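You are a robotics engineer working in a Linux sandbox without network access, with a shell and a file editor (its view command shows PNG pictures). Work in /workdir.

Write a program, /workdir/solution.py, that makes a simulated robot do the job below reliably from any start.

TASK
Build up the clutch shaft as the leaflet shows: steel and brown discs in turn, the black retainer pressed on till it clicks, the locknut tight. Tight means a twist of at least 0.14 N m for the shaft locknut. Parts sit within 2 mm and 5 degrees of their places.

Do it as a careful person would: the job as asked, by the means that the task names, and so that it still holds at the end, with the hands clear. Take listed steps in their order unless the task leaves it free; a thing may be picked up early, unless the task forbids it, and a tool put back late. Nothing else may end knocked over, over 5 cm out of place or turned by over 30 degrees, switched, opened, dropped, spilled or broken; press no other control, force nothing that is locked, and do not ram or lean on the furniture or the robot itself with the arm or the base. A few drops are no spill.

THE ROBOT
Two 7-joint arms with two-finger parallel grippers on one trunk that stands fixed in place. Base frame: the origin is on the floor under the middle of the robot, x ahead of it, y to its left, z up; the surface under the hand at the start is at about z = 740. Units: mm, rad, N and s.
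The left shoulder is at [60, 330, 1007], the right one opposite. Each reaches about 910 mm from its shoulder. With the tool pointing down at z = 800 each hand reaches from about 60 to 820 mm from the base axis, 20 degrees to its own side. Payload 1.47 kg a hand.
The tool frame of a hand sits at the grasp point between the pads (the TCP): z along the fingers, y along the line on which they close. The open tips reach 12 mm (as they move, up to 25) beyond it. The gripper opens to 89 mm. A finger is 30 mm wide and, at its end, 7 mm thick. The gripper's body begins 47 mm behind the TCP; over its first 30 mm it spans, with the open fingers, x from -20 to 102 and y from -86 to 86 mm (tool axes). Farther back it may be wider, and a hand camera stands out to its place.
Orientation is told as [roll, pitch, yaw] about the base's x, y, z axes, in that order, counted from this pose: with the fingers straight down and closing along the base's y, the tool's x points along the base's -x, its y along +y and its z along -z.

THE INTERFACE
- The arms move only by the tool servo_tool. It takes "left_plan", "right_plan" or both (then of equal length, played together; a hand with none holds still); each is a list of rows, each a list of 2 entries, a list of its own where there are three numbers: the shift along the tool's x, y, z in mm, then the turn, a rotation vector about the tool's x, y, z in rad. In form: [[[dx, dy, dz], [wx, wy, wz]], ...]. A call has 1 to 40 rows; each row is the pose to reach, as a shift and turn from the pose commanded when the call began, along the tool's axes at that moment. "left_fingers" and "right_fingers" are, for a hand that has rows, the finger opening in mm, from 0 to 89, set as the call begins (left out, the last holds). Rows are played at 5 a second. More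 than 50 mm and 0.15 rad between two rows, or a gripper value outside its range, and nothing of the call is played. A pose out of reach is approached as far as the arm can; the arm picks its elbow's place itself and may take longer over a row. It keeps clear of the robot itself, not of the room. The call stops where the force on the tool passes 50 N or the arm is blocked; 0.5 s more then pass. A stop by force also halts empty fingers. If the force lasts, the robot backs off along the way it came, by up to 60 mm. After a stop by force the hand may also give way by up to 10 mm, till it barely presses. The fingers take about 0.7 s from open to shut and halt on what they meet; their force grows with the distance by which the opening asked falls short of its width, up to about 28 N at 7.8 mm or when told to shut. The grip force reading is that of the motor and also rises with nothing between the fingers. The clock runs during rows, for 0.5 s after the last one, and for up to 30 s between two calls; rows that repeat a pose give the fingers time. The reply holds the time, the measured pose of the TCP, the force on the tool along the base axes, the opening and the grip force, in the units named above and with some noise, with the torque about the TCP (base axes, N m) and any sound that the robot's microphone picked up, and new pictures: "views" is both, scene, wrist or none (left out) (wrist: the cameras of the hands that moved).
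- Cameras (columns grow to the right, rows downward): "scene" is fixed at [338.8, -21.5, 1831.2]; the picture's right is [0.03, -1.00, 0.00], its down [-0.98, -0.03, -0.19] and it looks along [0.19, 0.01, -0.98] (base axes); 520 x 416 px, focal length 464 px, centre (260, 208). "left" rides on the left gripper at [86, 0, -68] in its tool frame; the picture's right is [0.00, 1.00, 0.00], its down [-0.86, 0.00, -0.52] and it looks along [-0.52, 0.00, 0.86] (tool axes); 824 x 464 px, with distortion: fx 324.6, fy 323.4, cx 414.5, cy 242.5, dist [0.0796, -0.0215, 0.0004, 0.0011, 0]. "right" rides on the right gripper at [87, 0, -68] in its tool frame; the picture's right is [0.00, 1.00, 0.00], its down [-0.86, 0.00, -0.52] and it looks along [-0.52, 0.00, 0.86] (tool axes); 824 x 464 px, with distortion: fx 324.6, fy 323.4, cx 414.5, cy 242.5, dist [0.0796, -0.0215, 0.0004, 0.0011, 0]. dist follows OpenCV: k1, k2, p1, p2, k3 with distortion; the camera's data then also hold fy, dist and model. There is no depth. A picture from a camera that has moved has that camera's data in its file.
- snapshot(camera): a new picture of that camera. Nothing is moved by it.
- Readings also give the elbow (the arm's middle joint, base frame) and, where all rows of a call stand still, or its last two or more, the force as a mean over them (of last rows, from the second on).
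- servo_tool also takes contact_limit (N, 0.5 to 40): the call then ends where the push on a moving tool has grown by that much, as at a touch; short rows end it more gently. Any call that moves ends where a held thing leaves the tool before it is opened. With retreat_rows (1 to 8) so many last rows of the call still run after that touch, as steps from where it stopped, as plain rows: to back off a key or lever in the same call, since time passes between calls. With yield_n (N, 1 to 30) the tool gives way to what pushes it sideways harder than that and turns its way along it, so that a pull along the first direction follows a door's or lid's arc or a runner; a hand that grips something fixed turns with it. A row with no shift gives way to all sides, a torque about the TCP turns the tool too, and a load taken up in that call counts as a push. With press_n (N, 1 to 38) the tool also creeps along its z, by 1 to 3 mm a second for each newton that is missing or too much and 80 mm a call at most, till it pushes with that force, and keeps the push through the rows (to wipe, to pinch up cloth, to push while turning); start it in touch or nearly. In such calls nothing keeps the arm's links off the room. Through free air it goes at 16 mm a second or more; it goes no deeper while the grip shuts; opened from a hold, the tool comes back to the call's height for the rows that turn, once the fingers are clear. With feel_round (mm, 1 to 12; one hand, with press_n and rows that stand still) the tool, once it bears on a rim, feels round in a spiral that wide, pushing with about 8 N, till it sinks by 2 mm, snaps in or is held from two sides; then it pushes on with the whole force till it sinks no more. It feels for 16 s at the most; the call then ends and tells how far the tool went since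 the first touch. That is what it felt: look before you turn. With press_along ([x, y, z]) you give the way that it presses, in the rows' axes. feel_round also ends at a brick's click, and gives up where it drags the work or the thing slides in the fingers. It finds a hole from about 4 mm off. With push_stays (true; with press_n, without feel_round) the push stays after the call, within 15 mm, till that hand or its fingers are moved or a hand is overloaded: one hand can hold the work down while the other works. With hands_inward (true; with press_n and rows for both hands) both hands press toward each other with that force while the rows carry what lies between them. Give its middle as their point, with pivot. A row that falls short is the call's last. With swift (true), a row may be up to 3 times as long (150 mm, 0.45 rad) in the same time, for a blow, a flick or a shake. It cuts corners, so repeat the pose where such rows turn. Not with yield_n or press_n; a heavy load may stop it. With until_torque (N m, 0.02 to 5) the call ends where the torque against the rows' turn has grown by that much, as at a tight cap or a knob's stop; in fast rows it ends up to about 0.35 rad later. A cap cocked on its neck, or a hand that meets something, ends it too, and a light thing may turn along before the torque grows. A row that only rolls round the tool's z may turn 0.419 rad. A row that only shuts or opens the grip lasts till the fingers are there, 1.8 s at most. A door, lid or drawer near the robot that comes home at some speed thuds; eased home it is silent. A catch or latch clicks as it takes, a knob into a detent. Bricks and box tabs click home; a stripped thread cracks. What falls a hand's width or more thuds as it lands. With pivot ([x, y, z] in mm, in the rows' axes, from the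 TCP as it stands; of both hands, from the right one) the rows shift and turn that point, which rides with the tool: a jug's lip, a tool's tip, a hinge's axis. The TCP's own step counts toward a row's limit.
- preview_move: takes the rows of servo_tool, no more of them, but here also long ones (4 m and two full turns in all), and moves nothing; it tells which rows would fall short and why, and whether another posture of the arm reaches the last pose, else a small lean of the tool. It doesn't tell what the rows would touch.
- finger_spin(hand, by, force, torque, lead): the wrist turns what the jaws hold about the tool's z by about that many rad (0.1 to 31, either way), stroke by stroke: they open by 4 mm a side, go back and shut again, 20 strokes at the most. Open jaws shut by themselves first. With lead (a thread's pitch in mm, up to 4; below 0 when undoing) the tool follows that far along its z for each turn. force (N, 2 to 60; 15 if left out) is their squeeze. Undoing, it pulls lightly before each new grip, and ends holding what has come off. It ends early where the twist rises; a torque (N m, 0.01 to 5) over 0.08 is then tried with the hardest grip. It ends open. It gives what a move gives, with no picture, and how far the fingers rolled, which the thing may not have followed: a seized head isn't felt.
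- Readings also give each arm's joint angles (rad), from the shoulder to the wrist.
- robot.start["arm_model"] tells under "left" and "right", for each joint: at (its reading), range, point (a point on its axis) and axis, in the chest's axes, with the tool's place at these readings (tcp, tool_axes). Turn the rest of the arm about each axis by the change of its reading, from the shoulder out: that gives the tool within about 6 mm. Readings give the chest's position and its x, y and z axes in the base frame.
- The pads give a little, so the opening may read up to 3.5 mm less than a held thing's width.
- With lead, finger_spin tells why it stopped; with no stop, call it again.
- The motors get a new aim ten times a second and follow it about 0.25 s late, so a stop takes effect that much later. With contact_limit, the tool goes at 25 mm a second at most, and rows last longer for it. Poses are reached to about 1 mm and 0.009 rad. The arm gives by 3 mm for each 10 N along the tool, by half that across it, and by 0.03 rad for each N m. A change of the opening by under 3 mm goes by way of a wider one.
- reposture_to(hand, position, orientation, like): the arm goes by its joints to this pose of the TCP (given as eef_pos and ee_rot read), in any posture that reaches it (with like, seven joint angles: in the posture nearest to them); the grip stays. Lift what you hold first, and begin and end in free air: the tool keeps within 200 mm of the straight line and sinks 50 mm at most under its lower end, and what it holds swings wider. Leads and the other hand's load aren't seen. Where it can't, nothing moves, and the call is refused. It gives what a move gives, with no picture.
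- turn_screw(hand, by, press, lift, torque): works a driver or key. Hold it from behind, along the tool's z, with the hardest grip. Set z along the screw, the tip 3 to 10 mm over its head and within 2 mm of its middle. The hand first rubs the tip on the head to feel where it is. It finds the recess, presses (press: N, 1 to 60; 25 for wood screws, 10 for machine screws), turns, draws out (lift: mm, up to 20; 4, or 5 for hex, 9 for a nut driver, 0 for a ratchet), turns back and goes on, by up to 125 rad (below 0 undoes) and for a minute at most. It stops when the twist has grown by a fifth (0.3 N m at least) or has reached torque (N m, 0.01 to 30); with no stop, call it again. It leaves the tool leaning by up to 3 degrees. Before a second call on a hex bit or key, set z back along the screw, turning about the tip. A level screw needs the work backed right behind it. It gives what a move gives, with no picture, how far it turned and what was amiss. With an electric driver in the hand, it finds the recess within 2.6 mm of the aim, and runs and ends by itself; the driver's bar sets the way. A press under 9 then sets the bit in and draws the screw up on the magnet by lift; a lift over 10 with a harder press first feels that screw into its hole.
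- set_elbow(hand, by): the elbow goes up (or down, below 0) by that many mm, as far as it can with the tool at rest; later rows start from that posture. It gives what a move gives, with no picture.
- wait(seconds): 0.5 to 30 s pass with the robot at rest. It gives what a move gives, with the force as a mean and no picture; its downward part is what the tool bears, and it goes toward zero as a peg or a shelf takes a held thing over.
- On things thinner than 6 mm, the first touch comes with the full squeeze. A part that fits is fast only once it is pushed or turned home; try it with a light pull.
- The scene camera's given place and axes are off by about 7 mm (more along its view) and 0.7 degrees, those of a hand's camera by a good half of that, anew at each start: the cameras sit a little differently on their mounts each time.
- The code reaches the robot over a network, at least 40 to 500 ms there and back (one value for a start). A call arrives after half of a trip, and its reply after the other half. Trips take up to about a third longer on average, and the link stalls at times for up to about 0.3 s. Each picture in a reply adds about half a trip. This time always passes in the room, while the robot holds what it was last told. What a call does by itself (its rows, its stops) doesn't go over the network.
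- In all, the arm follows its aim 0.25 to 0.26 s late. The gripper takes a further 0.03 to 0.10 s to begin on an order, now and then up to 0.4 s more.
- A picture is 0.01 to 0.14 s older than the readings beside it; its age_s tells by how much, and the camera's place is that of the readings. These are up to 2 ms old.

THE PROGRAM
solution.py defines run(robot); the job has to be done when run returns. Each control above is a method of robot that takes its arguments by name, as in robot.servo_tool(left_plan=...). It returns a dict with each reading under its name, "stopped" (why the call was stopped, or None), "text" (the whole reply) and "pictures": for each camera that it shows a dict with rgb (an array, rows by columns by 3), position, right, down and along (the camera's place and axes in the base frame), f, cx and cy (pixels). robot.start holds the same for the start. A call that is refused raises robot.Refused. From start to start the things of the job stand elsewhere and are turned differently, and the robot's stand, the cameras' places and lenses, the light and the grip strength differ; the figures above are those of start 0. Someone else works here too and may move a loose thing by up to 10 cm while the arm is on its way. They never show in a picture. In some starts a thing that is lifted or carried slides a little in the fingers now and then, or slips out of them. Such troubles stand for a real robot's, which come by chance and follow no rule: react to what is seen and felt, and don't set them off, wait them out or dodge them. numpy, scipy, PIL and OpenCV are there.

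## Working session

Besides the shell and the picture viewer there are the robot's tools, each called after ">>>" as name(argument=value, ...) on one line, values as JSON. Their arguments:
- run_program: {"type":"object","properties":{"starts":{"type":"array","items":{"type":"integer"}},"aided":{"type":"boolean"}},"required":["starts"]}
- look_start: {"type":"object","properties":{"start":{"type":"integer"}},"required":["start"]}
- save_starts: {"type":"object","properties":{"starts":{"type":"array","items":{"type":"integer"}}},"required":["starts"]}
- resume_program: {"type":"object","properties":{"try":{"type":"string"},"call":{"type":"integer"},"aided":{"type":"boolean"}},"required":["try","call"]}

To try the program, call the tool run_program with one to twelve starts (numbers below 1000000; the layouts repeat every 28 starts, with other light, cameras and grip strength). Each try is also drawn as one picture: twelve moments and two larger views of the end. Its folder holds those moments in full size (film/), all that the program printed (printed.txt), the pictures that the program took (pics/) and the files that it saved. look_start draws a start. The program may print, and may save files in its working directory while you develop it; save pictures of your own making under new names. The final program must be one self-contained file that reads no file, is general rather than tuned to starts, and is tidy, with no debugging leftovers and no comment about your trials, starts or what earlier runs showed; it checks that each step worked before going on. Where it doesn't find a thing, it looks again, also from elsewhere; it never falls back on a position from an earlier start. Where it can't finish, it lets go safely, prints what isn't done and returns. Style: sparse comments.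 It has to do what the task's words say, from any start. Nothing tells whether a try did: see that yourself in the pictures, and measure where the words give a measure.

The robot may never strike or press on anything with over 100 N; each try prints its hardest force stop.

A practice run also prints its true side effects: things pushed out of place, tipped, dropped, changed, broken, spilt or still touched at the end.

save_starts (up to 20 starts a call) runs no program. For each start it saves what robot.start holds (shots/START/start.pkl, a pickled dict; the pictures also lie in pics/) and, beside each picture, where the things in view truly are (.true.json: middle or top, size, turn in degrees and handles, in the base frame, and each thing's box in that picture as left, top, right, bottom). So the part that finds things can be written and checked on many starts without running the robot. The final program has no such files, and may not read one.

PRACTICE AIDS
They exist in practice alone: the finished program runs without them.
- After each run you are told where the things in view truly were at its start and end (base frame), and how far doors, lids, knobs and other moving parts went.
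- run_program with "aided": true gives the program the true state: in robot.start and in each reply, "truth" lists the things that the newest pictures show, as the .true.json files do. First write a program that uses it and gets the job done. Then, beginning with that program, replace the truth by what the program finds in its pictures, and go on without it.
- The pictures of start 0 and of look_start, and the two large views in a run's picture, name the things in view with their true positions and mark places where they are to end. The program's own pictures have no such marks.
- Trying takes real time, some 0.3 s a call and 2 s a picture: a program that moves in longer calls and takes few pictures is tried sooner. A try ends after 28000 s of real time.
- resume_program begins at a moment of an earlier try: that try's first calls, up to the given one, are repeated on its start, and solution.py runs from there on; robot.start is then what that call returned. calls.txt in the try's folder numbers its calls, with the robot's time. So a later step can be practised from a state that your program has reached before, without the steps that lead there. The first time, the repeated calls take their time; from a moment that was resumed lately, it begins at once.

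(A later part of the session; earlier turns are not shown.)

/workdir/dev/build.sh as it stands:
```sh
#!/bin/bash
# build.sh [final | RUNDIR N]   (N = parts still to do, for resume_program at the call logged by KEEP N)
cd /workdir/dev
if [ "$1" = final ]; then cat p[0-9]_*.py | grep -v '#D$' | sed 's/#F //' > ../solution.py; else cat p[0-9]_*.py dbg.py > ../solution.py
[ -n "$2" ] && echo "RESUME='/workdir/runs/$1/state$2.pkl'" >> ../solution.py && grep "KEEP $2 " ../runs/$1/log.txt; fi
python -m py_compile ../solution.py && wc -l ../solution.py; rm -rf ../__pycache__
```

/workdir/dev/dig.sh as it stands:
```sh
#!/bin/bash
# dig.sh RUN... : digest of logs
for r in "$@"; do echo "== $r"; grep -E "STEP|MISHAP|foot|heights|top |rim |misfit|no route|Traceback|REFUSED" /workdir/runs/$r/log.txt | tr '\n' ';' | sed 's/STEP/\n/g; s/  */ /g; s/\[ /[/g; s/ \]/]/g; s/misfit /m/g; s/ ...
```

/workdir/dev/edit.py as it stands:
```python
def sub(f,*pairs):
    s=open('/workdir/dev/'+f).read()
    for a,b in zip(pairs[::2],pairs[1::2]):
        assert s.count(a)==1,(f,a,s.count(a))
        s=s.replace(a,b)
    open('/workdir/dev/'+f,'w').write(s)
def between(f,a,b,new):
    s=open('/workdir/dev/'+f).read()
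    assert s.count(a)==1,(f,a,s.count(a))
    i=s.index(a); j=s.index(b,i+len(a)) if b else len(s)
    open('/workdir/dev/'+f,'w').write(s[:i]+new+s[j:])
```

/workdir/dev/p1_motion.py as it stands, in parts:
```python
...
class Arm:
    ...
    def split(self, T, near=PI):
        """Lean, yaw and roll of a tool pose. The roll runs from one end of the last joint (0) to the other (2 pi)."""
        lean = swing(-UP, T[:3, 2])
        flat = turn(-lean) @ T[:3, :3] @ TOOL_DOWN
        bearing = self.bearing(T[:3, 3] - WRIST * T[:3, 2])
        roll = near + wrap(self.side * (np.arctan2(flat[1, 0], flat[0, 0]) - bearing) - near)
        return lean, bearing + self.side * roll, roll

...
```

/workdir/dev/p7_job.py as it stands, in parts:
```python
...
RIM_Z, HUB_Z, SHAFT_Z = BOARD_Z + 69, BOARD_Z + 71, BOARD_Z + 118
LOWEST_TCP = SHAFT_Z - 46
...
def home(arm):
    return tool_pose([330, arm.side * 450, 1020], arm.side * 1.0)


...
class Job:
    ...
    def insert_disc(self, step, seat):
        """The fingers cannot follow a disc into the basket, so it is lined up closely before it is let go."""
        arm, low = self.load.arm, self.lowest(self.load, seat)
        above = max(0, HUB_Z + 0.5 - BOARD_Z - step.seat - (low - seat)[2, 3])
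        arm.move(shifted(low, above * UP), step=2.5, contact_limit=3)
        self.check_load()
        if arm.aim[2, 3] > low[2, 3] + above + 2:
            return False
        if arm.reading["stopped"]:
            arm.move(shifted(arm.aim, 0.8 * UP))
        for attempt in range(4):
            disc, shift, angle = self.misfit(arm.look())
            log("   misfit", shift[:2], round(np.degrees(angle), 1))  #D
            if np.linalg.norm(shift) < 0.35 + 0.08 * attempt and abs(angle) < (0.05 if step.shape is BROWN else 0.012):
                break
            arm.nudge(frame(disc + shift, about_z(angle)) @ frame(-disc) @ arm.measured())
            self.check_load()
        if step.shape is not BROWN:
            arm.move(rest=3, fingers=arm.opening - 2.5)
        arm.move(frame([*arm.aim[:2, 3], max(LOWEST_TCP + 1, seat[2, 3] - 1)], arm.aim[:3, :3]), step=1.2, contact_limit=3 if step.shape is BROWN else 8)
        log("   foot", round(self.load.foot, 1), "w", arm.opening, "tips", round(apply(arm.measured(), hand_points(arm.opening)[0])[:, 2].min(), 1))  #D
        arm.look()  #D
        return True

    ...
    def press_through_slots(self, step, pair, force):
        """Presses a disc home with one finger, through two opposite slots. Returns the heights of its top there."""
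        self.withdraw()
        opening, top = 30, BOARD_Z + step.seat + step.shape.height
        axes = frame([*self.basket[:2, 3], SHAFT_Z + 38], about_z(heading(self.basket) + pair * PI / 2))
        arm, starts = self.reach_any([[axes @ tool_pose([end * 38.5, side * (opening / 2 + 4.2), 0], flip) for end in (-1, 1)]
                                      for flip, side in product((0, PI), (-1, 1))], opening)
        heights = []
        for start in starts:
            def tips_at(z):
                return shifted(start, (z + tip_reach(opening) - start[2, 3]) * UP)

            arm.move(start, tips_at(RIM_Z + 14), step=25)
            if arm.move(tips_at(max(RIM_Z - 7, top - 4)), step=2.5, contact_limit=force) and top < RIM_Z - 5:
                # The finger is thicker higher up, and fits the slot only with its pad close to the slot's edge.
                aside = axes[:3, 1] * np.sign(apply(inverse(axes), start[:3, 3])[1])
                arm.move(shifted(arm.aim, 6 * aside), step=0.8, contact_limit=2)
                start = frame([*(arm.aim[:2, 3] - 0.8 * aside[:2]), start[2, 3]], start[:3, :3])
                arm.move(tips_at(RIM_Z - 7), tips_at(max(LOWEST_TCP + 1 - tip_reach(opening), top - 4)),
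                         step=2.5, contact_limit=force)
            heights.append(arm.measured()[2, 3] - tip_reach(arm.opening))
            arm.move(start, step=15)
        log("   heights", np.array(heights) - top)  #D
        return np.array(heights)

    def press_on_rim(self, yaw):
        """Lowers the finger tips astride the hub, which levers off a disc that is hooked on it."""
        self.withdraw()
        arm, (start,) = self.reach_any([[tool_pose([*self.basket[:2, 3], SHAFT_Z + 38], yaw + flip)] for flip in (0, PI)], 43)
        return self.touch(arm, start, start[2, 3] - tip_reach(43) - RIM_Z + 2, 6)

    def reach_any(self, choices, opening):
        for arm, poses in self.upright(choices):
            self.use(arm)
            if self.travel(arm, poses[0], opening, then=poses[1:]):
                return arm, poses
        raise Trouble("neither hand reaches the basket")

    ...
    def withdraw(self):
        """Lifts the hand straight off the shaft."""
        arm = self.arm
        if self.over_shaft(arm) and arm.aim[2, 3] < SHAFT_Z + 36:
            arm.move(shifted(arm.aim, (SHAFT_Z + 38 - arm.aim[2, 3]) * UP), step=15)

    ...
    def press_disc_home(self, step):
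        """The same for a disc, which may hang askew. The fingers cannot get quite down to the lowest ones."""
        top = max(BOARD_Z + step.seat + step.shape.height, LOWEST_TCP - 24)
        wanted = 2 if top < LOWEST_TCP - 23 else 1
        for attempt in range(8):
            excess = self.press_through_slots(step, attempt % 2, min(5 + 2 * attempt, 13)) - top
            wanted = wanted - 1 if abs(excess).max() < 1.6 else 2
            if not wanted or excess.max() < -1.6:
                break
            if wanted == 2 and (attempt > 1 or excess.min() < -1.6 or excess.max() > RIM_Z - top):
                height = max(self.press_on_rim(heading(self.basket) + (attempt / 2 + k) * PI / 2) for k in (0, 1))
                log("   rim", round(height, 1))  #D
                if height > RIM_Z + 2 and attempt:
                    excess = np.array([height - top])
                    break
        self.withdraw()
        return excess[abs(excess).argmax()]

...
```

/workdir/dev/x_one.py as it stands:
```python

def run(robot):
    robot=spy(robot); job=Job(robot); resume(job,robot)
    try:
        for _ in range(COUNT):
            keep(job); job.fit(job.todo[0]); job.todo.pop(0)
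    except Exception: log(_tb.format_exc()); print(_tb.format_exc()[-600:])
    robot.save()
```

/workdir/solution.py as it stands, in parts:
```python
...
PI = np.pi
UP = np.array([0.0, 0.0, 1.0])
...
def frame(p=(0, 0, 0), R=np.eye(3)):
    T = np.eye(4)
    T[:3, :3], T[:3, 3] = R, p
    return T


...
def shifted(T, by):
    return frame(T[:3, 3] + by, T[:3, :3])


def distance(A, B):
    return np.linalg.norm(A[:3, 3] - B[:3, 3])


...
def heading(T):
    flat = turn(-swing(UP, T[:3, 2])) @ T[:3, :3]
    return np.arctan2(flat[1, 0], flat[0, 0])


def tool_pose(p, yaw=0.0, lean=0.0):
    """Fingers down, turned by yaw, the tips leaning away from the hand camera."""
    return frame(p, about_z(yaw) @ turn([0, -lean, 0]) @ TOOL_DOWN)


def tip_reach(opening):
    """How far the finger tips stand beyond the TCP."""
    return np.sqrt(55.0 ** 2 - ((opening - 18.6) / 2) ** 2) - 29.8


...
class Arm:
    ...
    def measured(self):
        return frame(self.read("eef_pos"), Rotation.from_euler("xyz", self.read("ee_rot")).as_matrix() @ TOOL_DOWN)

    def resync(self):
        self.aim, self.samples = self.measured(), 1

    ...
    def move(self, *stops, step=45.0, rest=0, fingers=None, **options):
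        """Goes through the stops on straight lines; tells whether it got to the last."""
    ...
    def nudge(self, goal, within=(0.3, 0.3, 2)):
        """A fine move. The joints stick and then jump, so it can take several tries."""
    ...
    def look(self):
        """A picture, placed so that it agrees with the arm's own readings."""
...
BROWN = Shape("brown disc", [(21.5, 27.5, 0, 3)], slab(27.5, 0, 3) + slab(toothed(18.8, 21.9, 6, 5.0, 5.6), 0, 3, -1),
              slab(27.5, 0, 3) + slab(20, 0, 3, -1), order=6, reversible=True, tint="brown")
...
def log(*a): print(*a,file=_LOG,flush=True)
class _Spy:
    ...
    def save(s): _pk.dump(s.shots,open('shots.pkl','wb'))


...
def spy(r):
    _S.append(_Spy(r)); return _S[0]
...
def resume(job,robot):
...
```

```bash
cd /workdir/dev; sed -n 36,105p ../runs/019_start2/log.txt | sed 's/q \[[^]]*\]//; s/\[[-0-9.]*, [-0-9.]*, \([-0-9.]*\)\] F/\1 F/; s/stopped in row//; s/(.* hand)//; s/servo //' | cut -c6-150
```

```text
ot 818.1 w 68.0 tips 816.4
 #27 pic 6 left
 #28 296s l [555.4, -19.2, 836.4] 1.572 F [-0.1, -0.4, 0.5] w 75.3 0.1  
 #29 297s l [555.3, -19.2, 836.4] 1.572 F [-0.3, 0.8, 0.5] w 75.3 0.1  
 #30 299s l [554.6, -18.2, 907.8] 1.571 F [-0.2, -0.3, 0.6] w 75.3 0.1  
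 #32 303s l [516.6, -38.2, 907.9] 3.142 F [0.1, -0.1, -0.6] w 29.7 0.0  
 #33 304s l [516.8, -37.6, 859.7] 3.14 F [-0.3, 0.2, 0.6] w 29.7 0.1  
 #34 307s l [516.6, -37.7, 839.0] 3.14 F [-0.2, 0.0, -0.4] w 29.7 0.1  
 #35 309s l [516.6, -42.9, 839.1] 3.14 F [-0.7, 0.5, 0.7] w 29.7 0.6   8 : touch
 #36 312s l [516.6, -42.1, 824.8] 3.14 F [0.8, -0.2, -0.1] w 29.7 0.0  
 #37 313s l [516.8, -41.8, 908.1] 3.14 F [-0.2, 0.0, -0.2] w 29.7 0.1  
 #38 315s l [594.0, -37.8, 860.2] 3.14 F [0.3, -0.9, -0.4] w 29.7 0.1  
 #39 318s l [594.2, -37.6, 838.7] 3.14 F [0.7, -0.6, 0.8] w 29.7 0.0  
 #40 320s l [594.0, -43.1, 839.1] 3.142 F [0.5, 1.4, 0.6] w 30.5 0.3  
 #41 322s l [593.8, -42.9, 836.0] 3.14 F [-0.1, -0.6, -1.1] w 29.9 0.7   4 : touch
 #42 323s l [594.0, -43.8, 909.3] 3.14 F [-0.2, -1.3, 0.2] w 29.9 0.0  
ights [ 3.88 15.09]
 #44 327s l [575.4, -57.4, 908.8] 1.575 F [0.2, -0.4, 0.2] w 29.9 0.1  
 #45 328s l [574.5, -56.6, 859.3] 1.576 F [-0.3, -0.1, 0.9] w 29.9 0.0  
 #46 331s l [574.5, -58.1, 839.6] 1.576 F [1.0, 0.1, -0.4] w 29.9 0.1  
 #47 333s l [578.4, -57.4, 839.3] 1.576 F [-0.8, 0.4, 0.3] w 30.8 0.7   8 : touch
 #48 335s l [578.1, -57.1, 825.5] 1.576 F [1.1, -0.1, 0.6] w 30.1 0.0  
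 #49 337s l [577.7, -57.9, 908.5] 1.574 F [0.4, -0.1, -0.2] w 30.1 0.1  
 #50 339s l [575.6, 19.8, 861.2] 1.567 F [0.9, -1.1, 0.3] w 30.1 0.0  
 #51 341s l [574.0, 20.1, 839.7] 1.567 F [-0.4, -0.4, -0.5] w 30.1 0.2  
 #52 344s l [578.3, 19.8, 839.0] 1.567 F [-0.9, -0.9, 0.8] w 30.1 0.0   8 : touch
 #53 346s l [577.5, 19.7, 825.5] 1.567 F [-0.8, 0.4, 0.4] w 30.1 0.1  
 #54 348s l [577.5, 19.5, 908.2] 1.567 F [-0.3, 0.8, -1.0] w 30.1 0.1  
ights [4.6 4.6]
 #56 352s l [516.8, -37.4, 907.7] -3.14 F [0.9, -0.5, -0.1] w 30.1 0.1  
 #57 353s l [516.4, -37.6, 859.5] -3.141 F [-0.2, 0.0, 1.4] w 30.1 0.1  
 #58 356s l [517.1, -38.2, 839.6] -3.141 F [-0.1, 0.7, -0.1] w 30.1 0.1  
 #59 358s l [516.8, -43.2, 838.9] -3.14 F [0.5, 1.3, 0.3] w 30.5 1.0  
 #60 360s l [516.5, -42.8, 832.8] -3.141 F [-1.0, 0.1, -0.1] w 29.9 0.3   6 : touch
 #61 362s l [517.2, -43.4, 908.4] -3.141 F [0.1, -0.1, -1.7] w 29.9 0.1  
 #62 364s l [594.2, -37.6, 861.0] -3.141 F [-0.2, 0.2, 1.4] w 29.9 0.1  
 #63 366s l [593.8, -38.1, 839.2] -3.141 F [-0.2, -0.6, 0.1] w 29.9 0.0  
 #64 368s l [594.3, -43.2, 839.3] -3.141 F [0.3, 1.7, -0.4] w 30.6 0.9  
 #65 370s l [593.5, -43.0, 834.5] -3.141 F [-0.6, 0.2, -0.5] w 30.0 0.6   5 : touch
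 #66 372s l [593.9, -43.0, 909.2] -3.141 F [0.3, 0.4, -0.4] w 30.0 0.0  
ights [11.89 13.6 ]
 #68 376s l [554.3, -18.7, 907.1] 1.574 F [0.1, -0.3, -0.2] w 42.9 0.1  
 #69 382s l [555.7, -19.2, 844.9] 1.574 F [-1.4, 1.0, 1.8] w 42.9 0.0  
 #70 384s l [555.0, -18.5, 908.9] 1.576 F [0.2, 0.7, 0.5] w 43.2 0.1  
 #72 387s l [555.0, -18.9, 907.8] -3.142 F [-1.0, 0.0, 0.0] w 43.2 0.1  
 #73 393s l [555.3, -19.1, 844.7] 3.142 F [-0.4, 0.1, 2.5] w 43.2 0.4  
 #74 395s l [555.3, -19.1, 908.1] 3.14 F [-0.4, -0.3, -0.7] w 43.2 0.1  
m 821.1
 #76 398s l [574.6, -57.5, 908.5] 1.572 F [0.4, 0.6, 0.5] w 29.9 0.0  
 #77 400s l [575.5, -57.1, 860.6] 1.574 F [-0.1, -0.1, 1.1] w 29.9 0.0  
 #78 402s l [574.1, -56.7, 838.9] 1.574 F [0.2, -0.2, 0.1] w 29.9 0.3  
 #79 405s l [578.2, -56.9, 839.2] 1.574 F [-0.6, -0.1, -0.2] w 29.9 0.6   8 : touch
 #80 407s l [578.0, -56.9, 825.5] 1.574 F [0.1, 0.0, -0.2] w 29.9 0.1  
 #81 409s l [577.6, -56.9, 907.8] 1.574 F [-1.2, -0.2, 0.3] w 29.9 0.0  
 #82 411s l [574.9, 19.4, 860.6] 1.572 F [0.5, 0.4, 0.2] w 29.9 0.2  
 #83 413s l [575.0, 20.2, 838.4] 1.574 F [0.0, -0.1, -0.1] w 29.9 0.2  
 #84 415s l [578.2, 19.3, 838.9] 1.574 F [-1.3, -0.2, -0.2] w 30.2 0.9   8 : touch
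 #85 417s l [577.7, 20.4, 824.8] 1.574 F [-0.5, 0.2, 0.7] w 29.9 0.0  
 #86 419s l [577.8, 19.4, 907.1] 1.574 F [0.0, 0.0, -0.4] w 29.9 0.0  
ights [4.59 3.89]
 #88 423s l [516.3, -37.5, 907.5] 3.141 F [0.4, 0.2, 0.0] w 29.9 0.0  
 #89 425s l [516.8, -37.2, 859.6] 3.14 F [0.0, 0.4, -0.1] w 29.9 0.0  
 #90 427s l [517.4, -37.4, 839.5] 3.14 F [-0.2, -0.2, 0.0] w 29.9 0.0  
 #91 429s l [517.4, -43.1, 839.3] 3.141 F [-0.1, 1.3, 0.6] w 30.5 0.3  
 #92 432s l [517.2, -43.1, 824.5] 3.14 F [0.2, -0.7, 0.1] w 30.2 0.2  
 #93 433s l [516.7, -42.2, 907.6] 3.14 F [-1.0, 0.4, -1.1] w 30.2 0.0  
 #94 435s l [593.8, -37.8, 860.5] 3.14 F [0.2, -0.6, -0.1] w 30.2 0.0  
 #95 438s l [593.1, -37.6, 838.8] 3.14 F [0.0, 0.3, 0.1] w 30.2 0.0  
 #96 440s l [593.8, -42.8, 838.9] 3.14 F [-0.8, 0.7, -0.2] w 30.2 0.7   8 : touch
 #97 443s l [593.9, -42.9, 825.9] 3.14 F [-0.4, -0.8, 0.1] w 30.2 0.1  
```

```bash
cd /workdir/dev; cat > /tmp/e2.py <<'EOF'
from edit import *
sub('p7_job.py','''        if step.shape is not BROWN:
            arm.move(rest=3, fingers=arm.opening - 2.5)
        arm.move(frame([*arm.aim[:2, 3], max(LOWEST_TCP + 1, seat[2, 3] - 1)], arm.aim[:3, :3]), step=1.2, contact_limit=3 if step.shape is BROWN else 8)
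''','''        arm.move(frame([*arm.aim[:2, 3], max(LOWEST_TCP + 1, seat[2, 3] - 1)], arm.aim[:3, :3]), step=1.2, contact_limit=3)
''','''        arm.look()  #D
''','',
'''                arm.move(shifted(arm.aim, 6 * aside), step=0.8, contact_limit=2)
                start = frame([*(arm.aim[:2, 3] - 0.8 * aside[:2]), start[2, 3]], start[:3, :3])
''','''                arm.move(shifted(arm.aim, 8 * aside), step=0.8, contact_limit=2)
                arm.nudge(shifted(arm.measured(), -(0.9 + (arm.opening - opening) / 2) * aside), (0.5, 0.5, 3))
                start = frame([*arm.aim[:2, 3], start[2, 3]], start[:3, :3])
''')
between('p7_job.py','    def press_on_rim(','    def reach_any','''    def unhook(self, yaw):
        """Presses on the hub's top, and drags a disc that is hooked there till it drops. Returns the height of the tips."""
        self.withdraw()
        arm, (start,) = self.reach_any([[tool_pose([*self.basket[:2, 3], SHAFT_Z + 38], yaw + flip)] for flip in (0, PI)], 32)
        arm.move(shifted(start, (HUB_Z + 20 + tip_reach(32) - start[2, 3]) * UP), step=20)
        arm.move(shifted(arm.aim, -23 * UP), step=2, contact_limit=4)
        log("   rim", round(arm.measured()[2, 3] - tip_reach(32), 1))  #D
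        if arm.measured()[2, 3] - tip_reach(32) > HUB_Z + 1.5:
            arm.move(rest=3, press_n=6, feel_round=5)
            arm.resync()
            log("   rim", round(arm.measured()[2, 3] - tip_reach(32), 1))  #D
        height = arm.measured()[2, 3] - tip_reach(32)
        arm.move(shifted(arm.aim, 15 * UP), start, step=15)
        return height

''')
sub('p7_job.py','''                height = max(self.press_on_rim(heading(self.basket) + (attempt / 2 + k) * PI / 2) for k in (0, 1))
                log("   rim", round(height, 1))  #D
                if height > RIM_Z + 2 and attempt:
''','''                height = max(self.unhook(heading(self.basket) + (attempt / 2 + k) * PI / 2) for k in (0, 1))
                if height > HUB_Z + 1.5 and attempt > 2:
''')
EOF
PYTHONPATH=. python /tmp/e2.py; for r in 017_start2 017_start3; do awk '/STEP/{n=NR} {l[NR]=$0} END{for(i=n;i<=NR;i++) print l[i]}' ../runs/$r/log.txt | grep -B1 -m1 heights | cut -c1-150;  done
cat > x_rub.py <<'EOF'

def run(robot):
    robot=spy(robot); job=Job(robot); resume(job,robot)
    for a in job.arms:
        a.resync()
        if distance(a.aim,home(a))>50: job.arm=a
    try:
        print(job.press_disc_home(job.todo[0]))
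    except Exception: log(_tb.format_exc()); print(_tb.format_exc()[-600:])
    robot.save()
EOF
./build.sh 017_start2 9; cat x_rub.py >> ../solution.py
```

```text
      #307 526s l servo [593.9, -37.8, 907.7] [0.002, -0.002, -3.14] F [-0.8, -0.2, -0.1] w 29.5 0.1 q [ 0.93  0.73 -0.51  0.36  0.42] 
   heights [ 1.97 27.87]
      #650 1023s r servo [593.0, 57.2, 908.4] [-0.002, -0.002, 3.133] F [0.4, 0.5, -0.9] w 29.8 0.1 q [ 0.83  0.75 -0.32  0.23  0.53] 
   heights [ 0.89 -2.91]
KEEP 9 call 263
1867 ../solution.py
```

>>> resume_program(try="017_start2", call=307, aided=true)

```text
start 2: the program ran to its end; ended at 665 s after 68 calls; force stops 0; side effects: none; picture: runs/020_start2/film.png
truly, at the start (base frame, mm): clutch piston middle [441.0, 101.0, 751.0], turned -115.0 degrees; green return spring middle [597.0, 281.0, 759.0], turned -16.0 degrees; splined hub middle [684.0, 6.0, 766.0], turned 142.0 degrees; lugged steel disc middle [710.0, 85.0, 762.0], turned -90.0 degrees; brown sintered disc middle [710.0, -125.0, 762.0], turned -90.0 degrees; lugged steel disc middle [640.0, 185.0, 762.0], turned -90.0 degrees; brown sintered disc middle [640.0, -225.0, 762.0], turned -90.0 degrees; lugged steel disc middle [710.0, 285.0, 762.0], turned -90.0 degrees; brown sintered disc middle [710.0, -325.0, 762.0], turned -90.0 degrees; thick backing disc middle [733.0, 185.0, 765.0], turned -90.0 degrees; brass thrust washer middle [530.0, -145.0, 762.0], turned -90.0 degrees; clutch pinion middle [629.0, -309.0, 760.0], turned 129.0 degrees; blue sealed bearing middle [476.0, -206.0, 757.0], turned 12.0 degrees; black spring retainer middle [500.0, 288.0, 756.0], turned -130.0 degrees; shaft locknut middle [535.0, -239.0, 759.0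], turned -114.0 degrees; clutch basket middle [555.0, -20.0, 811.0], turned -90.0 degrees
truly, at the end (base frame, mm): clutch piston middle [555.0, -20.0, 793.0], turned -67.0 degrees; splined hub middle [554.0, -20.0, 809.0], turned 129.0 degrees; lugged steel disc middle [710.0, 85.0, 762.0], turned -90.0 degrees; lugged steel disc middle [554.0, -20.0, 800.0], turned -90.0 degrees; brown sintered disc middle [640.0, -225.0, 762.0], turned -90.0 degrees; lugged steel disc middle [555.0, -20.0, 794.0], turned -90.0 degrees; thick backing disc middle [733.0, 185.0, 765.0], turned -90.0 degrees; brass thrust washer middle [530.0, -145.0, 762.0], turned -90.0 degrees; clutch pinion middle [629.0, -309.0, 760.0], turned 129.0 degrees; blue sealed bearing middle [476.0, -206.0, 757.0], turned 12.0 degrees; shaft locknut middle [535.0, -239.0, 759.0], turned -114.0 degrees; clutch basket middle [555.0, -20.0, 811.0], turned -90.0 degrees; clutch kit board middle [625.0, -20.0, 751.0], turned -90.0 degrees; clutch leaflet middle [885.0, -20.0, 873.0], turned -90.0 degrees; orange cloth middle [561.0, -548.0, 758.0], its own corners [[546.0, -565.0, 741.0], [500.0, -489.0, 741.0], [581.0, -458.0, 741.0], [600.0, -623.0, 741.0]], 26% lying open; checked cloth middle [674.0, -537.0, 762.0], its own corners [[727.0, -575.0, 742.0], [708.0, -467.0, 748.0], [653.0, -410.0, 755.0], [653.0, -618.0, 741.0]], 29% lying open
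-0.29860601514440077
```

```bash
cd /workdir/dev; ./dig.sh 020_start2; grep -A2 "   rim" ../runs/020_start2/log.txt | cut -c1-330; ./build.sh 017_start3 6; cat x_rub.py >> ../solution.py
```

```text
== 020_start2
 h [1.48 31.38]; rim 826.4; rim 823.4; rim 828.0; rim 823.0; h [-0.2 -0.3]; h [-0.3 -0.2];

-0.29860601514440077
   rim 826.4
      #20 573s l servo [555.2, -21.4, 848.2] [0.016, 0.007, 3.136] F [0.6, -4.4, 6.3] w 32.5 2.6 q [ 0.98  0.62 -0.46  0.33  0.41] the left tool went since the first touch: [-0.7, -0.6, -1.7]
   rim 823.4
      #21 574s l servo [555.3, -17.5, 902.4] [-0.012, -0.003, -3.136] F [-0.7, 0.4, 0.0] w 32.2 0.0 q [ 0.99  0.57 -0.48  0.27  0.46] 
      #22 575s l servo [555.3, -17.5, 907.7] [-0.012, -0.003, -3.136] F [0.3, -0.7, 0.3] w 32.2 0.0 q [ 0.99  0.56 -0.49  0.27  0.46] 
--
   rim 828.0
      #27 600s l servo [550.8, -23.2, 847.8] [-0.011, 0.004, 1.529] F [0.5, -1.5, 8.0] w 32.5 1.7 q [ 0.76  0.57 -0.16  0.1  -1.05] the left tool went since the first touch: [-5.4, -3.1, -4.6]
   rim 823.0
      #28 602s l servo [554.1, -17.0, 902.7] [0.012, -0.005, 1.573] F [-0.1, 0.0, -0.2] w 32.1 0.0 q [ 0.74  0.52 -0.17  0.1  -1.01] 
      #29 603s l servo [554.2, -17.1, 908.5] [0.012, -0.005, 1.573] F [-0.9, -0.6, -0.5] w 32.1 0.0 q [ 0.74  0.52 -0.17  0.09 -1.01] 
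KEEP 6 call 608
1867 ../solution.py
```

>>> resume_program(try="017_start3", call=650, aided=true)

```text
start 3: the program ran to its end; ended at 1145 s after 66 calls; force stops 0; side effects: none; picture: runs/021_start3/film.png
truly, at the start (base frame, mm): clutch piston middle [618.0, 189.0, 763.0], turned 1.0 degrees; green return spring middle [650.0, 461.0, 754.0], turned -108.0 degrees; splined hub middle [818.0, 345.0, 754.0], turned 128.0 degrees; lugged steel disc middle [710.0, 185.0, 762.0], turned -90.0 degrees; brown sintered disc middle [710.0, -25.0, 762.0], turned -90.0 degrees; lugged steel disc middle [640.0, 285.0, 762.0], turned -90.0 degrees; brown sintered disc middle [640.0, -125.0, 762.0], turned -90.0 degrees; lugged steel disc middle [710.0, 385.0, 762.0], turned -90.0 degrees; brown sintered disc middle [710.0, -225.0, 762.0], turned -90.0 degrees; thick backing disc middle [733.0, 285.0, 765.0], turned -90.0 degrees; brass thrust washer middle [530.0, -45.0, 762.0], turned -90.0 degrees; clutch pinion middle [530.0, -259.0, 760.0], turned 67.0 degrees; blue sealed bearing middle [408.0, -185.0, 745.0], turned -14.0 degrees; black spring retainer middle [436.0, 169.0, 744.0], turned 149.0 degrees; shaft locknut middle [439.0, -128.0, 747.0], turned 150.0 degrees; clutch basket middle [555.0, 80.0, 811.0], turned -90.0 degrees
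truly, at the end (base frame, mm): clutch piston middle [555.0, 80.0, 793.0], turned -46.0 degrees; green return spring middle [555.0, 79.0, 800.0], turned -150.0 degrees; splined hub middle [555.0, 80.0, 809.0], turned 119.0 degrees; lugged steel disc middle [555.0, 80.0, 806.0], turned -91.0 degrees; brown sintered disc middle [555.0, 79.0, 809.0], turned -59.0 degrees; lugged steel disc middle [555.0, 79.0, 800.0], turned -91.0 degrees; brown sintered disc middle [555.0, 79.0, 797.0], turned -57.0 degrees; lugged steel disc middle [555.0, 79.0, 794.0], turned -90.0 degrees; brown sintered disc middle [555.0, 80.0, 803.0], turned -63.0 degrees; thick backing disc middle [733.0, 285.0, 765.0], turned -90.0 degrees; brass thrust washer middle [530.0, -45.0, 762.0], turned -90.0 degrees; clutch pinion middle [530.0, -259.0, 760.0], turned 67.0 degrees; blue sealed bearing middle [408.0, -185.0, 745.0], turned -14.0 degrees; black spring retainer middle [555.0, 80.0, 811.0], turned -156.0 degrees; shaft locknut middle [439.0, -128.0, 747.0], turned 150.0 degrees; clutch basket middle [555.0, 80.0, 811.0], turned -90.0 degrees
-0.02931115956062058
```

```bash
cd /workdir/dev; ./dig.sh 021_start3; grep -A2 "   rim" ../runs/021_start3/log.txt | cut -c1-330
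```

```text
== 021_start3
 h [0.77 -2.93]; rim 826.9; rim 822.5; rim 823.4; h [-0.53 -0.63]; h [-0.03 -0.03];

-0.02931115956062058
   rim 826.9
      #21 1072s r servo [554.0, 78.6, 847.3] [0.0, 0.004, 3.126] F [-1.3, -1.1, 6.2] w 31.9 1.2 q [ 0.88  0.72 -0.26  0.19  0.6 ] the right tool went since the first touch: [-1.2, -0.7, -3.8]
   rim 822.5
      #22 1074s r servo [554.1, 79.0, 905.4] [0.005, -0.002, 3.136] F [0.1, 0.0, -1.8] w 31.3 0.1 q [ 0.87  0.67 -0.26  0.17  0.61] 
      #24 1078s r servo [554.5, 80.6, 907.0] [-0.002, 0.002, -1.574] F [0.8, -0.2, 1.0] w 31.3 0.0 q [ 0.66  0.65  0.04 -0.03 -0.86] 
--
   rim 823.4
      #27 1083s r servo [555.2, 79.7, 908.8] [-0.003, 0.002, -1.576] F [0.2, -0.7, 0.1] w 31.3 0.1 q [ 0.68  0.65  0.02 -0.01 -0.87] 
      #29 1085s r servo [536.1, 42.6, 907.8] [-0.003, 0.002, -1.576] F [-0.7, 0.0, -0.3] w 29.5 0.0 q [ 0.64  0.51  0.02 -0.01 -0.9 ] 
```

```bash
cd /workdir/dev; grep -n "def unhook" p7_job.py; ./build.sh 017_start0 1
```

```text
528:    def unhook(self, yaw):
KEEP 1 call 632
1867 ../solution.py
```

>>> resume_program(try="017_start0", call=632, aided=true)

```text
start 0: the program ran to its end; ended at 1280 s after 34 calls; force stops 0; side effects: none; picture: runs/022_start0/film.png
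truly, at the start (base frame, mm): clutch piston middle [452.0, 98.0, 757.0], turned 17.0 degrees; green return spring middle [664.0, 372.0, 747.0], turned 15.0 degrees; splined hub middle [666.0, -56.0, 766.0], turned 124.0 degrees; lugged steel disc middle [710.0, 85.0, 762.0], turned -90.0 degrees; brown sintered disc middle [710.0, -125.0, 762.0], turned -90.0 degrees; lugged steel disc middle [640.0, 185.0, 762.0], turned -90.0 degrees; brown sintered disc middle [640.0, -225.0, 762.0], turned -90.0 degrees; lugged steel disc middle [710.0, 285.0, 762.0], turned -90.0 degrees; brown sintered disc middle [710.0, -325.0, 762.0], turned -90.0 degrees; thick backing disc middle [733.0, 185.0, 765.0], turned -90.0 degrees; brass thrust washer middle [530.0, -145.0, 762.0], turned -90.0 degrees; clutch pinion middle [496.0, -221.0, 760.0], turned 60.0 degrees; blue sealed bearing middle [480.0, -299.0, 757.0], turned -130.0 degrees; black spring retainer middle [381.0, 247.0, 744.0], turned -129.0 degrees; shaft locknut middle [649.0, 2.0, 759.0], turned -162.0 degrees; clutch basket middle [555.0, -20.0, 811.0], turned -90.0 degrees
truly, at the end (base frame, mm): splined hub middle [555.0, -21.0, 809.0], turned 121.0 degrees; lugged steel disc middle [555.0, -21.0, 806.0], turned -90.0 degrees; lugged steel disc middle [555.0, -21.0, 794.0], turned -89.0 degrees; thick backing disc middle [555.0, -21.0, 814.0], turned -91.0 degrees; clutch pinion middle [556.0, -20.0, 834.0], turned 104.0 degrees; blue sealed bearing middle [556.0, -20.0, 847.0], turned -97.0 degrees; shaft locknut middle [555.0, -20.0, 860.0], turned 150.0 degrees; teal t-shirt middle [372.0, 703.0, 794.0], its own corners (two of the hem, then the upper outer ends) [[432.0, 709.0, 746.0], [421.0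, 735.0, 745.0], [453.0, 703.0, 758.0], [411.0, 798.0, 783.0]], the middle of its top edge [353.0, 752.0, 848.0], 10% lying open; orange cloth middle [561.0, -548.0, 758.0], its own corners [[546.0, -565.0, 741.0], [500.0, -489.0, 741.0], [581.0, -458.0, 741.0], [600.0, -623.0, 741.0]], 26% lying open; grey laundry tote middle [480.0, 690.0, 782.0], turned -180.0 degrees; red t-shirt middle [590.0, 681.0, 796.0], its own corners (two of the hem, then the upper outer ends) [[650.0, 618.0, 745.0], [644.0, 666.0, 746.0], [593.0, 800.0, 745.0], [685.0, 681.0, 745.0]], the middle of its top edge [584.0, 749.0, 817.0], 12% lying open; checked cloth middle [674.0, -537.0, 762.0], its own corners [[727.0, -575.0, 742.0], [708.0, -467.0, 748.0], [653.0, -410.0, 755.0], [653.0, -618.0, 741.0]], 29% lying open
The clutch shaft is built up and the locknut is tight.
```

```bash
cd /workdir/dev; cut -c1-260 ../runs/022_start0/log.txt | sed 's/q \[[^]]*\]//' | tail -40
```

```text
KEEP 1 call 0
STEP locknut 0
      #2 1077s r servo [329.2, -450.1, 1019.8] [-0.004, 0.0, -1.002] F [0.2, 0.8, -0.6] w 16.0 0.0  
      #4 1081s l servo [671.2, 44.3, 872.2] [-0.002, 0.002, 1.066] F [0.9, 0.6, 0.6] w 88.9 0.1  
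      #5 pic 0 left
      #7 1087s l servo [650.3, 5.9, 859.8] [0.0, -0.002, -2.72] F [0.8, 0.6, -0.4] w 88.9 0.0  
      #8 1088s l servo [644.8, -4.0, 858.0] [0.003, -0.004, -2.092] F [0.0, 0.5, 0.3] w 88.9 0.1  
      #9 pic 1 left
  close locknut [648.89   2.33 758.38] tilt 3 yaw 19 m 0.60 | err [-0.11  0.33 -0.62] true tilt 0 dyaw 0.6
  plan left 0.7 True 32.4 [ 0.    0.   -1.    0.    0.   24.62]
      #11 1093s l servo [648.4, 1.6, 828.5] [-0.002, -0.002, 2.938] F [0.5, -0.6, 0.4] w 32.8 0.1  
      #12 pic 2 left
  before locknut [649.03   2.31 759.01] tilt 0 yaw 18 m 0.55 | err [0.03 0.31 0.01] true tilt 0 dyaw 0.1
      #13 1094s l servo [647.9, 1.9, 805.4] [-0.002, 0.0, 2.93] F [-0.3, -0.1, 0.9] w 32.8 0.2  
      #14 1097s l servo [648.6, 1.7, 784.1] [-0.002, 0.0, 2.93] F [0.7, 0.4, -0.5] w 32.8 0.0  
      #15 1098s l servo [648.7, 2.1, 784.1] [0.0, -0.007, 2.93] F [0.5, 0.6, 1.2] w 24.1 27.4  
      #16 1100s l servo [648.9, 2.1, 833.5] [0.002, -0.009, 2.93] F [-0.9, -1.0, -0.2] w 24.1 27.3  
      #18 1104s l servo [555.7, -19.2, 913.3] [0.002, 0.002, 2.091] F [0.4, 0.4, -0.6] w 24.1 28.2  
      #19 pic 3 left
  in hand 0 [0.54 0.51 0.51 0.49] moved [ 0.04  0.    0.   -0.29  0.1  -0.02] locknut [555.62 -19.65 888.72] tilt 2 yaw -30 m 0.54 | err [-0.38  0.35  0.72] true tilt 1 dyaw 0.3
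  hover basket [555.54 -21.14 811.01] tilt 0 yaw -0 m 0.58 | err [ 0.54 -1.14  0.01] true tilt 0 dyaw -0.0
      #21 1106s l servo [555.7, -19.4, 905.7] [0.005, 0.036, 2.091] F [0.0, -0.2, -1.2] w 24.1 28.5  
      #22 1108s l servo [555.7, -19.9, 901.7] [0.005, 0.035, 2.091] F [-0.6, 1.4, 0.8] w 24.1 28.1  stopped in row 5 (left hand): touch
   foot 869.6
      #23 1111s l servo [555.0, -19.3, 894.1] [0.005, 0.035, 2.091] F [-0.3, -0.3, -0.2] w 24.1 28.1  the left tool went since the first touch: [-0.8, 0.4, -7.1] | stopped in row 4 (left hand): it sank and bears again, or is he
   foot 862.0
      #24 1150s l finge [555.4, -19.5, 891.6] [-0.039, -0.024, -0.489] F [0.4, -0.2, 0.4] w 37.2 0.1  fingers rolled: 12.008 | strokes: 5
      #25 1199s l finge [554.9, -19.4, 888.4] [-0.042, 0.011, 0.075] F [0.8, 0.0, 0.3] w 37.2 0.0  fingers rolled: 12.008 | strokes: 5
      #26 1246s l finge [555.2, -19.4, 885.9] [-0.032, 0.045, 0.63] F [-0.2, 0.6, -0.7] w 37.2 0.0  fingers rolled: 12.008 | strokes: 5
      #27 1269s l finge [555.3, -19.3, 885.9] [0.049, -0.012, 3.112] F [0.3, 0.1, 0.8] w 36.6 0.1  fingers rolled: 1.501 | strokes: 3 | stopped: the twist at the wrist rose to the torque asked for
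      #28 1270s l servo [554.9, -19.0, 907.6] [0.049, -0.012, 3.112] F [0.1, -0.5, -1.1] w 36.6 0.1  
      #30 1271s l servo [555.6, -20.8, 908.2] [0.002, 0.002, 3.136] F [-0.1, 0.4, 0.4] w 15.5 0.0  
      #31 1274s l servo [555.8, -20.9, 892.2] [0.0, 0.0, 3.136] F [-0.9, -0.4, 1.5] w 15.5 0.3  stopped in row 8 (left hand): touch
      #32 1275s l servo [556.1, -21.3, 908.2] [0.002, 0.002, 3.136] F [-0.5, 0.6, -0.4] w 15.5 0.0  
   top 0.0 
      #34 1280s l servo [329.8, 450.2, 1019.5] [0.002, 0.003, 0.998] F [-0.2, -0.5, 0.5] w 15.5 0.1  
```

```bash
cd /workdir; ls runs/022_start0 runs/022_start0/film | head -30; cat runs/022_start0/calls.txt | tail -12 | cut -c1-200
```

```text
runs/022_start0:
calls.txt
dump.pkl
film
film.png
log.txt
pics
printed.txt
shots.pkl
solution.py
state1.pkl

runs/022_start0/film:
00_0s.png
01_40s.png
02_94s.png
03_136s.png
04_190s.png
05_278s.png
06_429s.png
07_594s.png
08_781s.png
09_914s.png
10_1068s.png
11_1280s.png
655 1110.6 s servo_tool
656 1150.3 s finger_spin
657 1198.8 s finger_spin
658 1246.5 s finger_spin
659 1268.9 s finger_spin
660 1270.0 s servo_tool
661 1270.2 s preview_move
662 1271.4 s servo_tool
663 1274.0 s servo_tool
664 1275.1 s servo_tool
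665 1275.3 s preview_move
666 1279.7 s servo_tool
```

View /workdir/runs/022_start0/film.png

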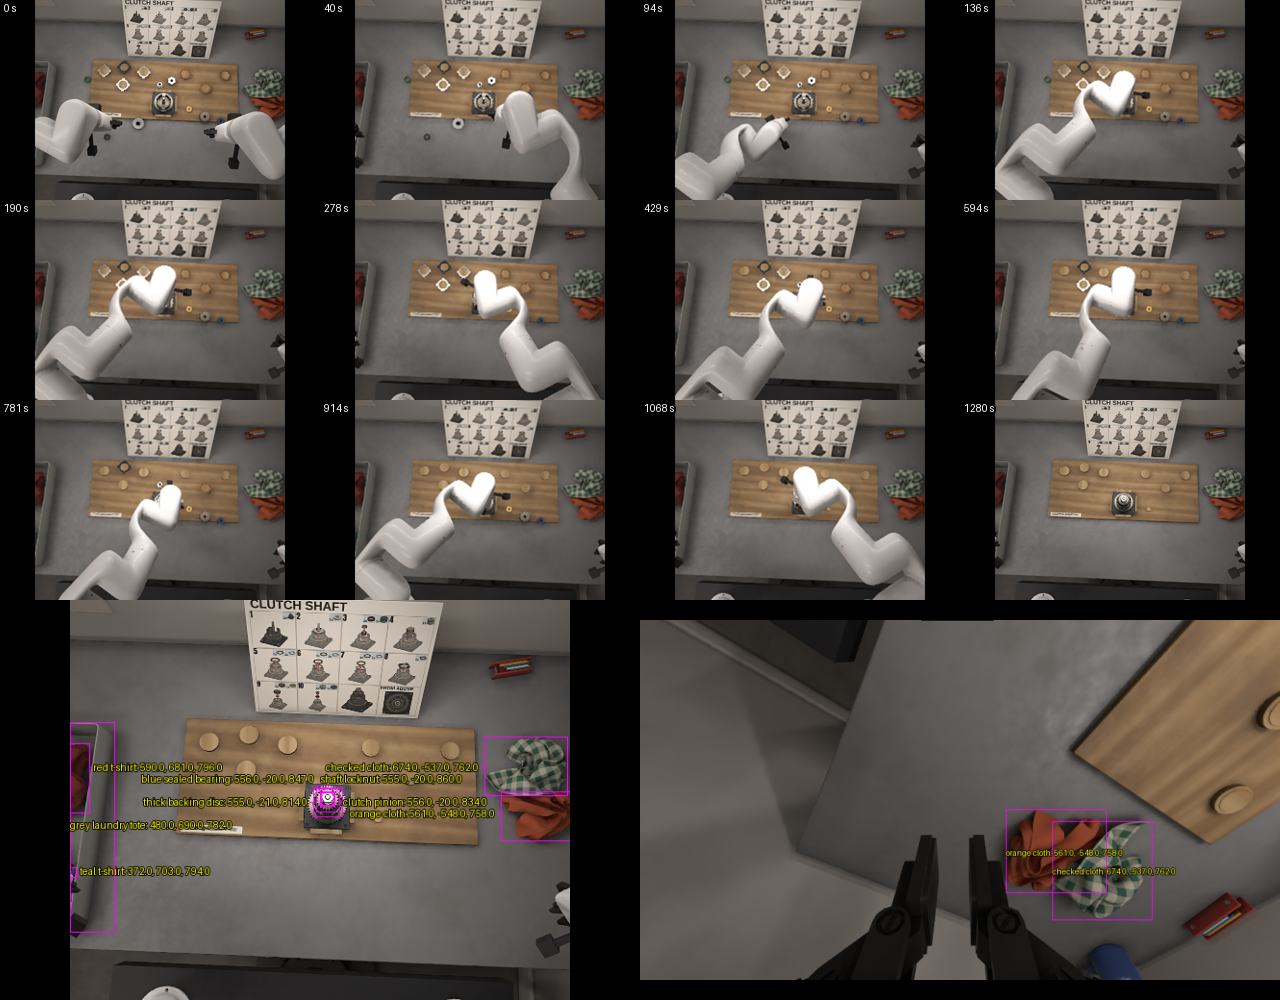

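```bash
cd /workdir/dev; cat > ../solution.py <<'EOF'
def run(robot):
    for t in (0.2,0.3,0.4,0.55,0.8):
        r=robot.finger_spin(hand='left',by=2,lead=1.5,torque=t)
        print(t,r['left_torque'],' | '.join(l for l in r['text'].split('\n') if not l.startswith(('left','right','chest','time'))))
        if 'crack' in r['text']: break
EOF
```

```text
(no output)
```

>>> resume_program(try="022_start0", call=659)

```text
start 0: the program ran to its end; ended at 1333 s after 5 calls; force stops 0; side effects: none; picture: runs/023_start0/film.png
truly, at the start (base frame, mm): clutch piston middle [452.0, 98.0, 757.0], turned 17.0 degrees; green return spring middle [664.0, 372.0, 747.0], turned 15.0 degrees; splined hub middle [666.0, -56.0, 766.0], turned 124.0 degrees; lugged steel disc middle [710.0, 85.0, 762.0], turned -90.0 degrees; brown sintered disc middle [710.0, -125.0, 762.0], turned -90.0 degrees; lugged steel disc middle [640.0, 185.0, 762.0], turned -90.0 degrees; brown sintered disc middle [640.0, -225.0, 762.0], turned -90.0 degrees; lugged steel disc middle [710.0, 285.0, 762.0], turned -90.0 degrees; brown sintered disc middle [710.0, -325.0, 762.0], turned -90.0 degrees; thick backing disc middle [733.0, 185.0, 765.0], turned -90.0 degrees; brass thrust washer middle [530.0, -145.0, 762.0], turned -90.0 degrees; clutch pinion middle [496.0, -221.0, 760.0], turned 60.0 degrees; blue sealed bearing middle [480.0, -299.0, 757.0], turned -130.0 degrees; black spring retainer middle [381.0, 247.0, 744.0], turned -129.0 degrees; shaft locknut middle [649.0, 2.0, 759.0], turned -162.0 degrees; clutch basket middle [555.0, -20.0, 811.0], turned -90.0 degrees
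truly, at the end (base frame, mm): thick backing disc middle [555.0, -21.0, 814.0], turned -91.0 degrees; clutch pinion middle [556.0, -20.0, 834.0], turned 104.0 degrees; clutch basket middle [555.0, -20.0, 811.0], turned -90.0 degrees; clutch kit board middle [625.0, -20.0, 751.0], turned -90.0 degrees; clutch leaflet middle [896.0, -36.0, 873.0], turned -90.0 degrees; orange cloth middle [561.0, -548.0, 758.0], its own corners [[546.0, -565.0, 741.0], [500.0, -489.0, 741.0], [581.0, -458.0, 741.0], [600.0, -623.0, 741.0]], 26% lying open; checked cloth middle [674.0, -537.0, 762.0], its own corners [[727.0, -575.0, 742.0], [708.0, -467.0, 748.0], [653.0, -410.0, 755.0], [653.0, -618.0, 741.0]], 29% lying open
0.2 [-0.02, 0.0, 0.0] fingers rolled: 0.017 | strokes: 2 | stopped: the twist at the wrist rose to the torque asked for
0.3 [0.02, 0.02, -0.01] fingers rolled: 0.017 | strokes: 2 | stopped: the twist at the wrist rose to the torque asked for
0.4 [0.01, 0.03, -0.02] fingers rolled: 0.017 | strokes: 2 | stopped: the twist at the wrist rose to the torque asked for
0.55 [-0.01, 0.05, -0.04] fingers rolled: 2.007 | strokes: 2
0.8 [-0.02, 0.01, 0.04] fingers rolled: 2.007 | strokes: 3
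```

```bash
cd /workdir; cd runs; for f in 01[3-9]*/log.txt; do grep -B3 "MISHAP.*slipped" $f | grep -v "^--" | grep "left the tool\|MISHAP" | sed 's/q \[[^]]*\]//; s/\] \[[^]]*\] F/] F/; s/  */ /g' | cut -c1-150 | tr '\n' ' ' | sed "s|^|${f%/*}|; s/fingers/\n/g"; done | cut -c1-210
```

```text
015_start3 #233 434s r servo [711.1, -225.1, 832.6] F [-0.3, 0.0, -1.6] w 0.0 18.7 stopped in row 7 (right hand): the held thing left the tool MISHAP the brown disc slipped from the 
 017_start0MISHAP the piston slipped from the 
  #175 324s l servo [605.1, 102.5, 941.0] F [-0.3, -0.7, -0.1] w 0.0 22.2 heard: thud | stopped in row 9 (left hand): the held thing left the tool MISHAP the steel disc slipped from the 
 017_start3 #51 108s l servo [603.3, 162.0, 938.7] F [-1.6, -2.0, 0.8] w 0.0 19.6 stopped in row 7 (left hand): the held thing left the tool MISHAP the piston slipped from the 
  #88 157s l servo [602.0, 160.2, 939.5] F [-1.4, -1.1, 0.0] w 0.0 19.4 stopped in row 7 (left hand): the held thing left the tool MISHAP the piston slipped from the 
  #154 262s l servo [605.0, 289.3, 906.4] F [-0.7, -3.6, 0.8] w 0.1 19.0 heard: thud | stopped in row 11 (left hand): the held thing left the tool MISHAP the spring slipped from the 
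  #292 475s l servo [710.2, 184.9, 827.2] F [-0.5, -0.1, -0.9] w 0.0 19.1 stopped in row 7 (left hand): the held thing left the tool MISHAP the steel disc slipped from the 
 
```

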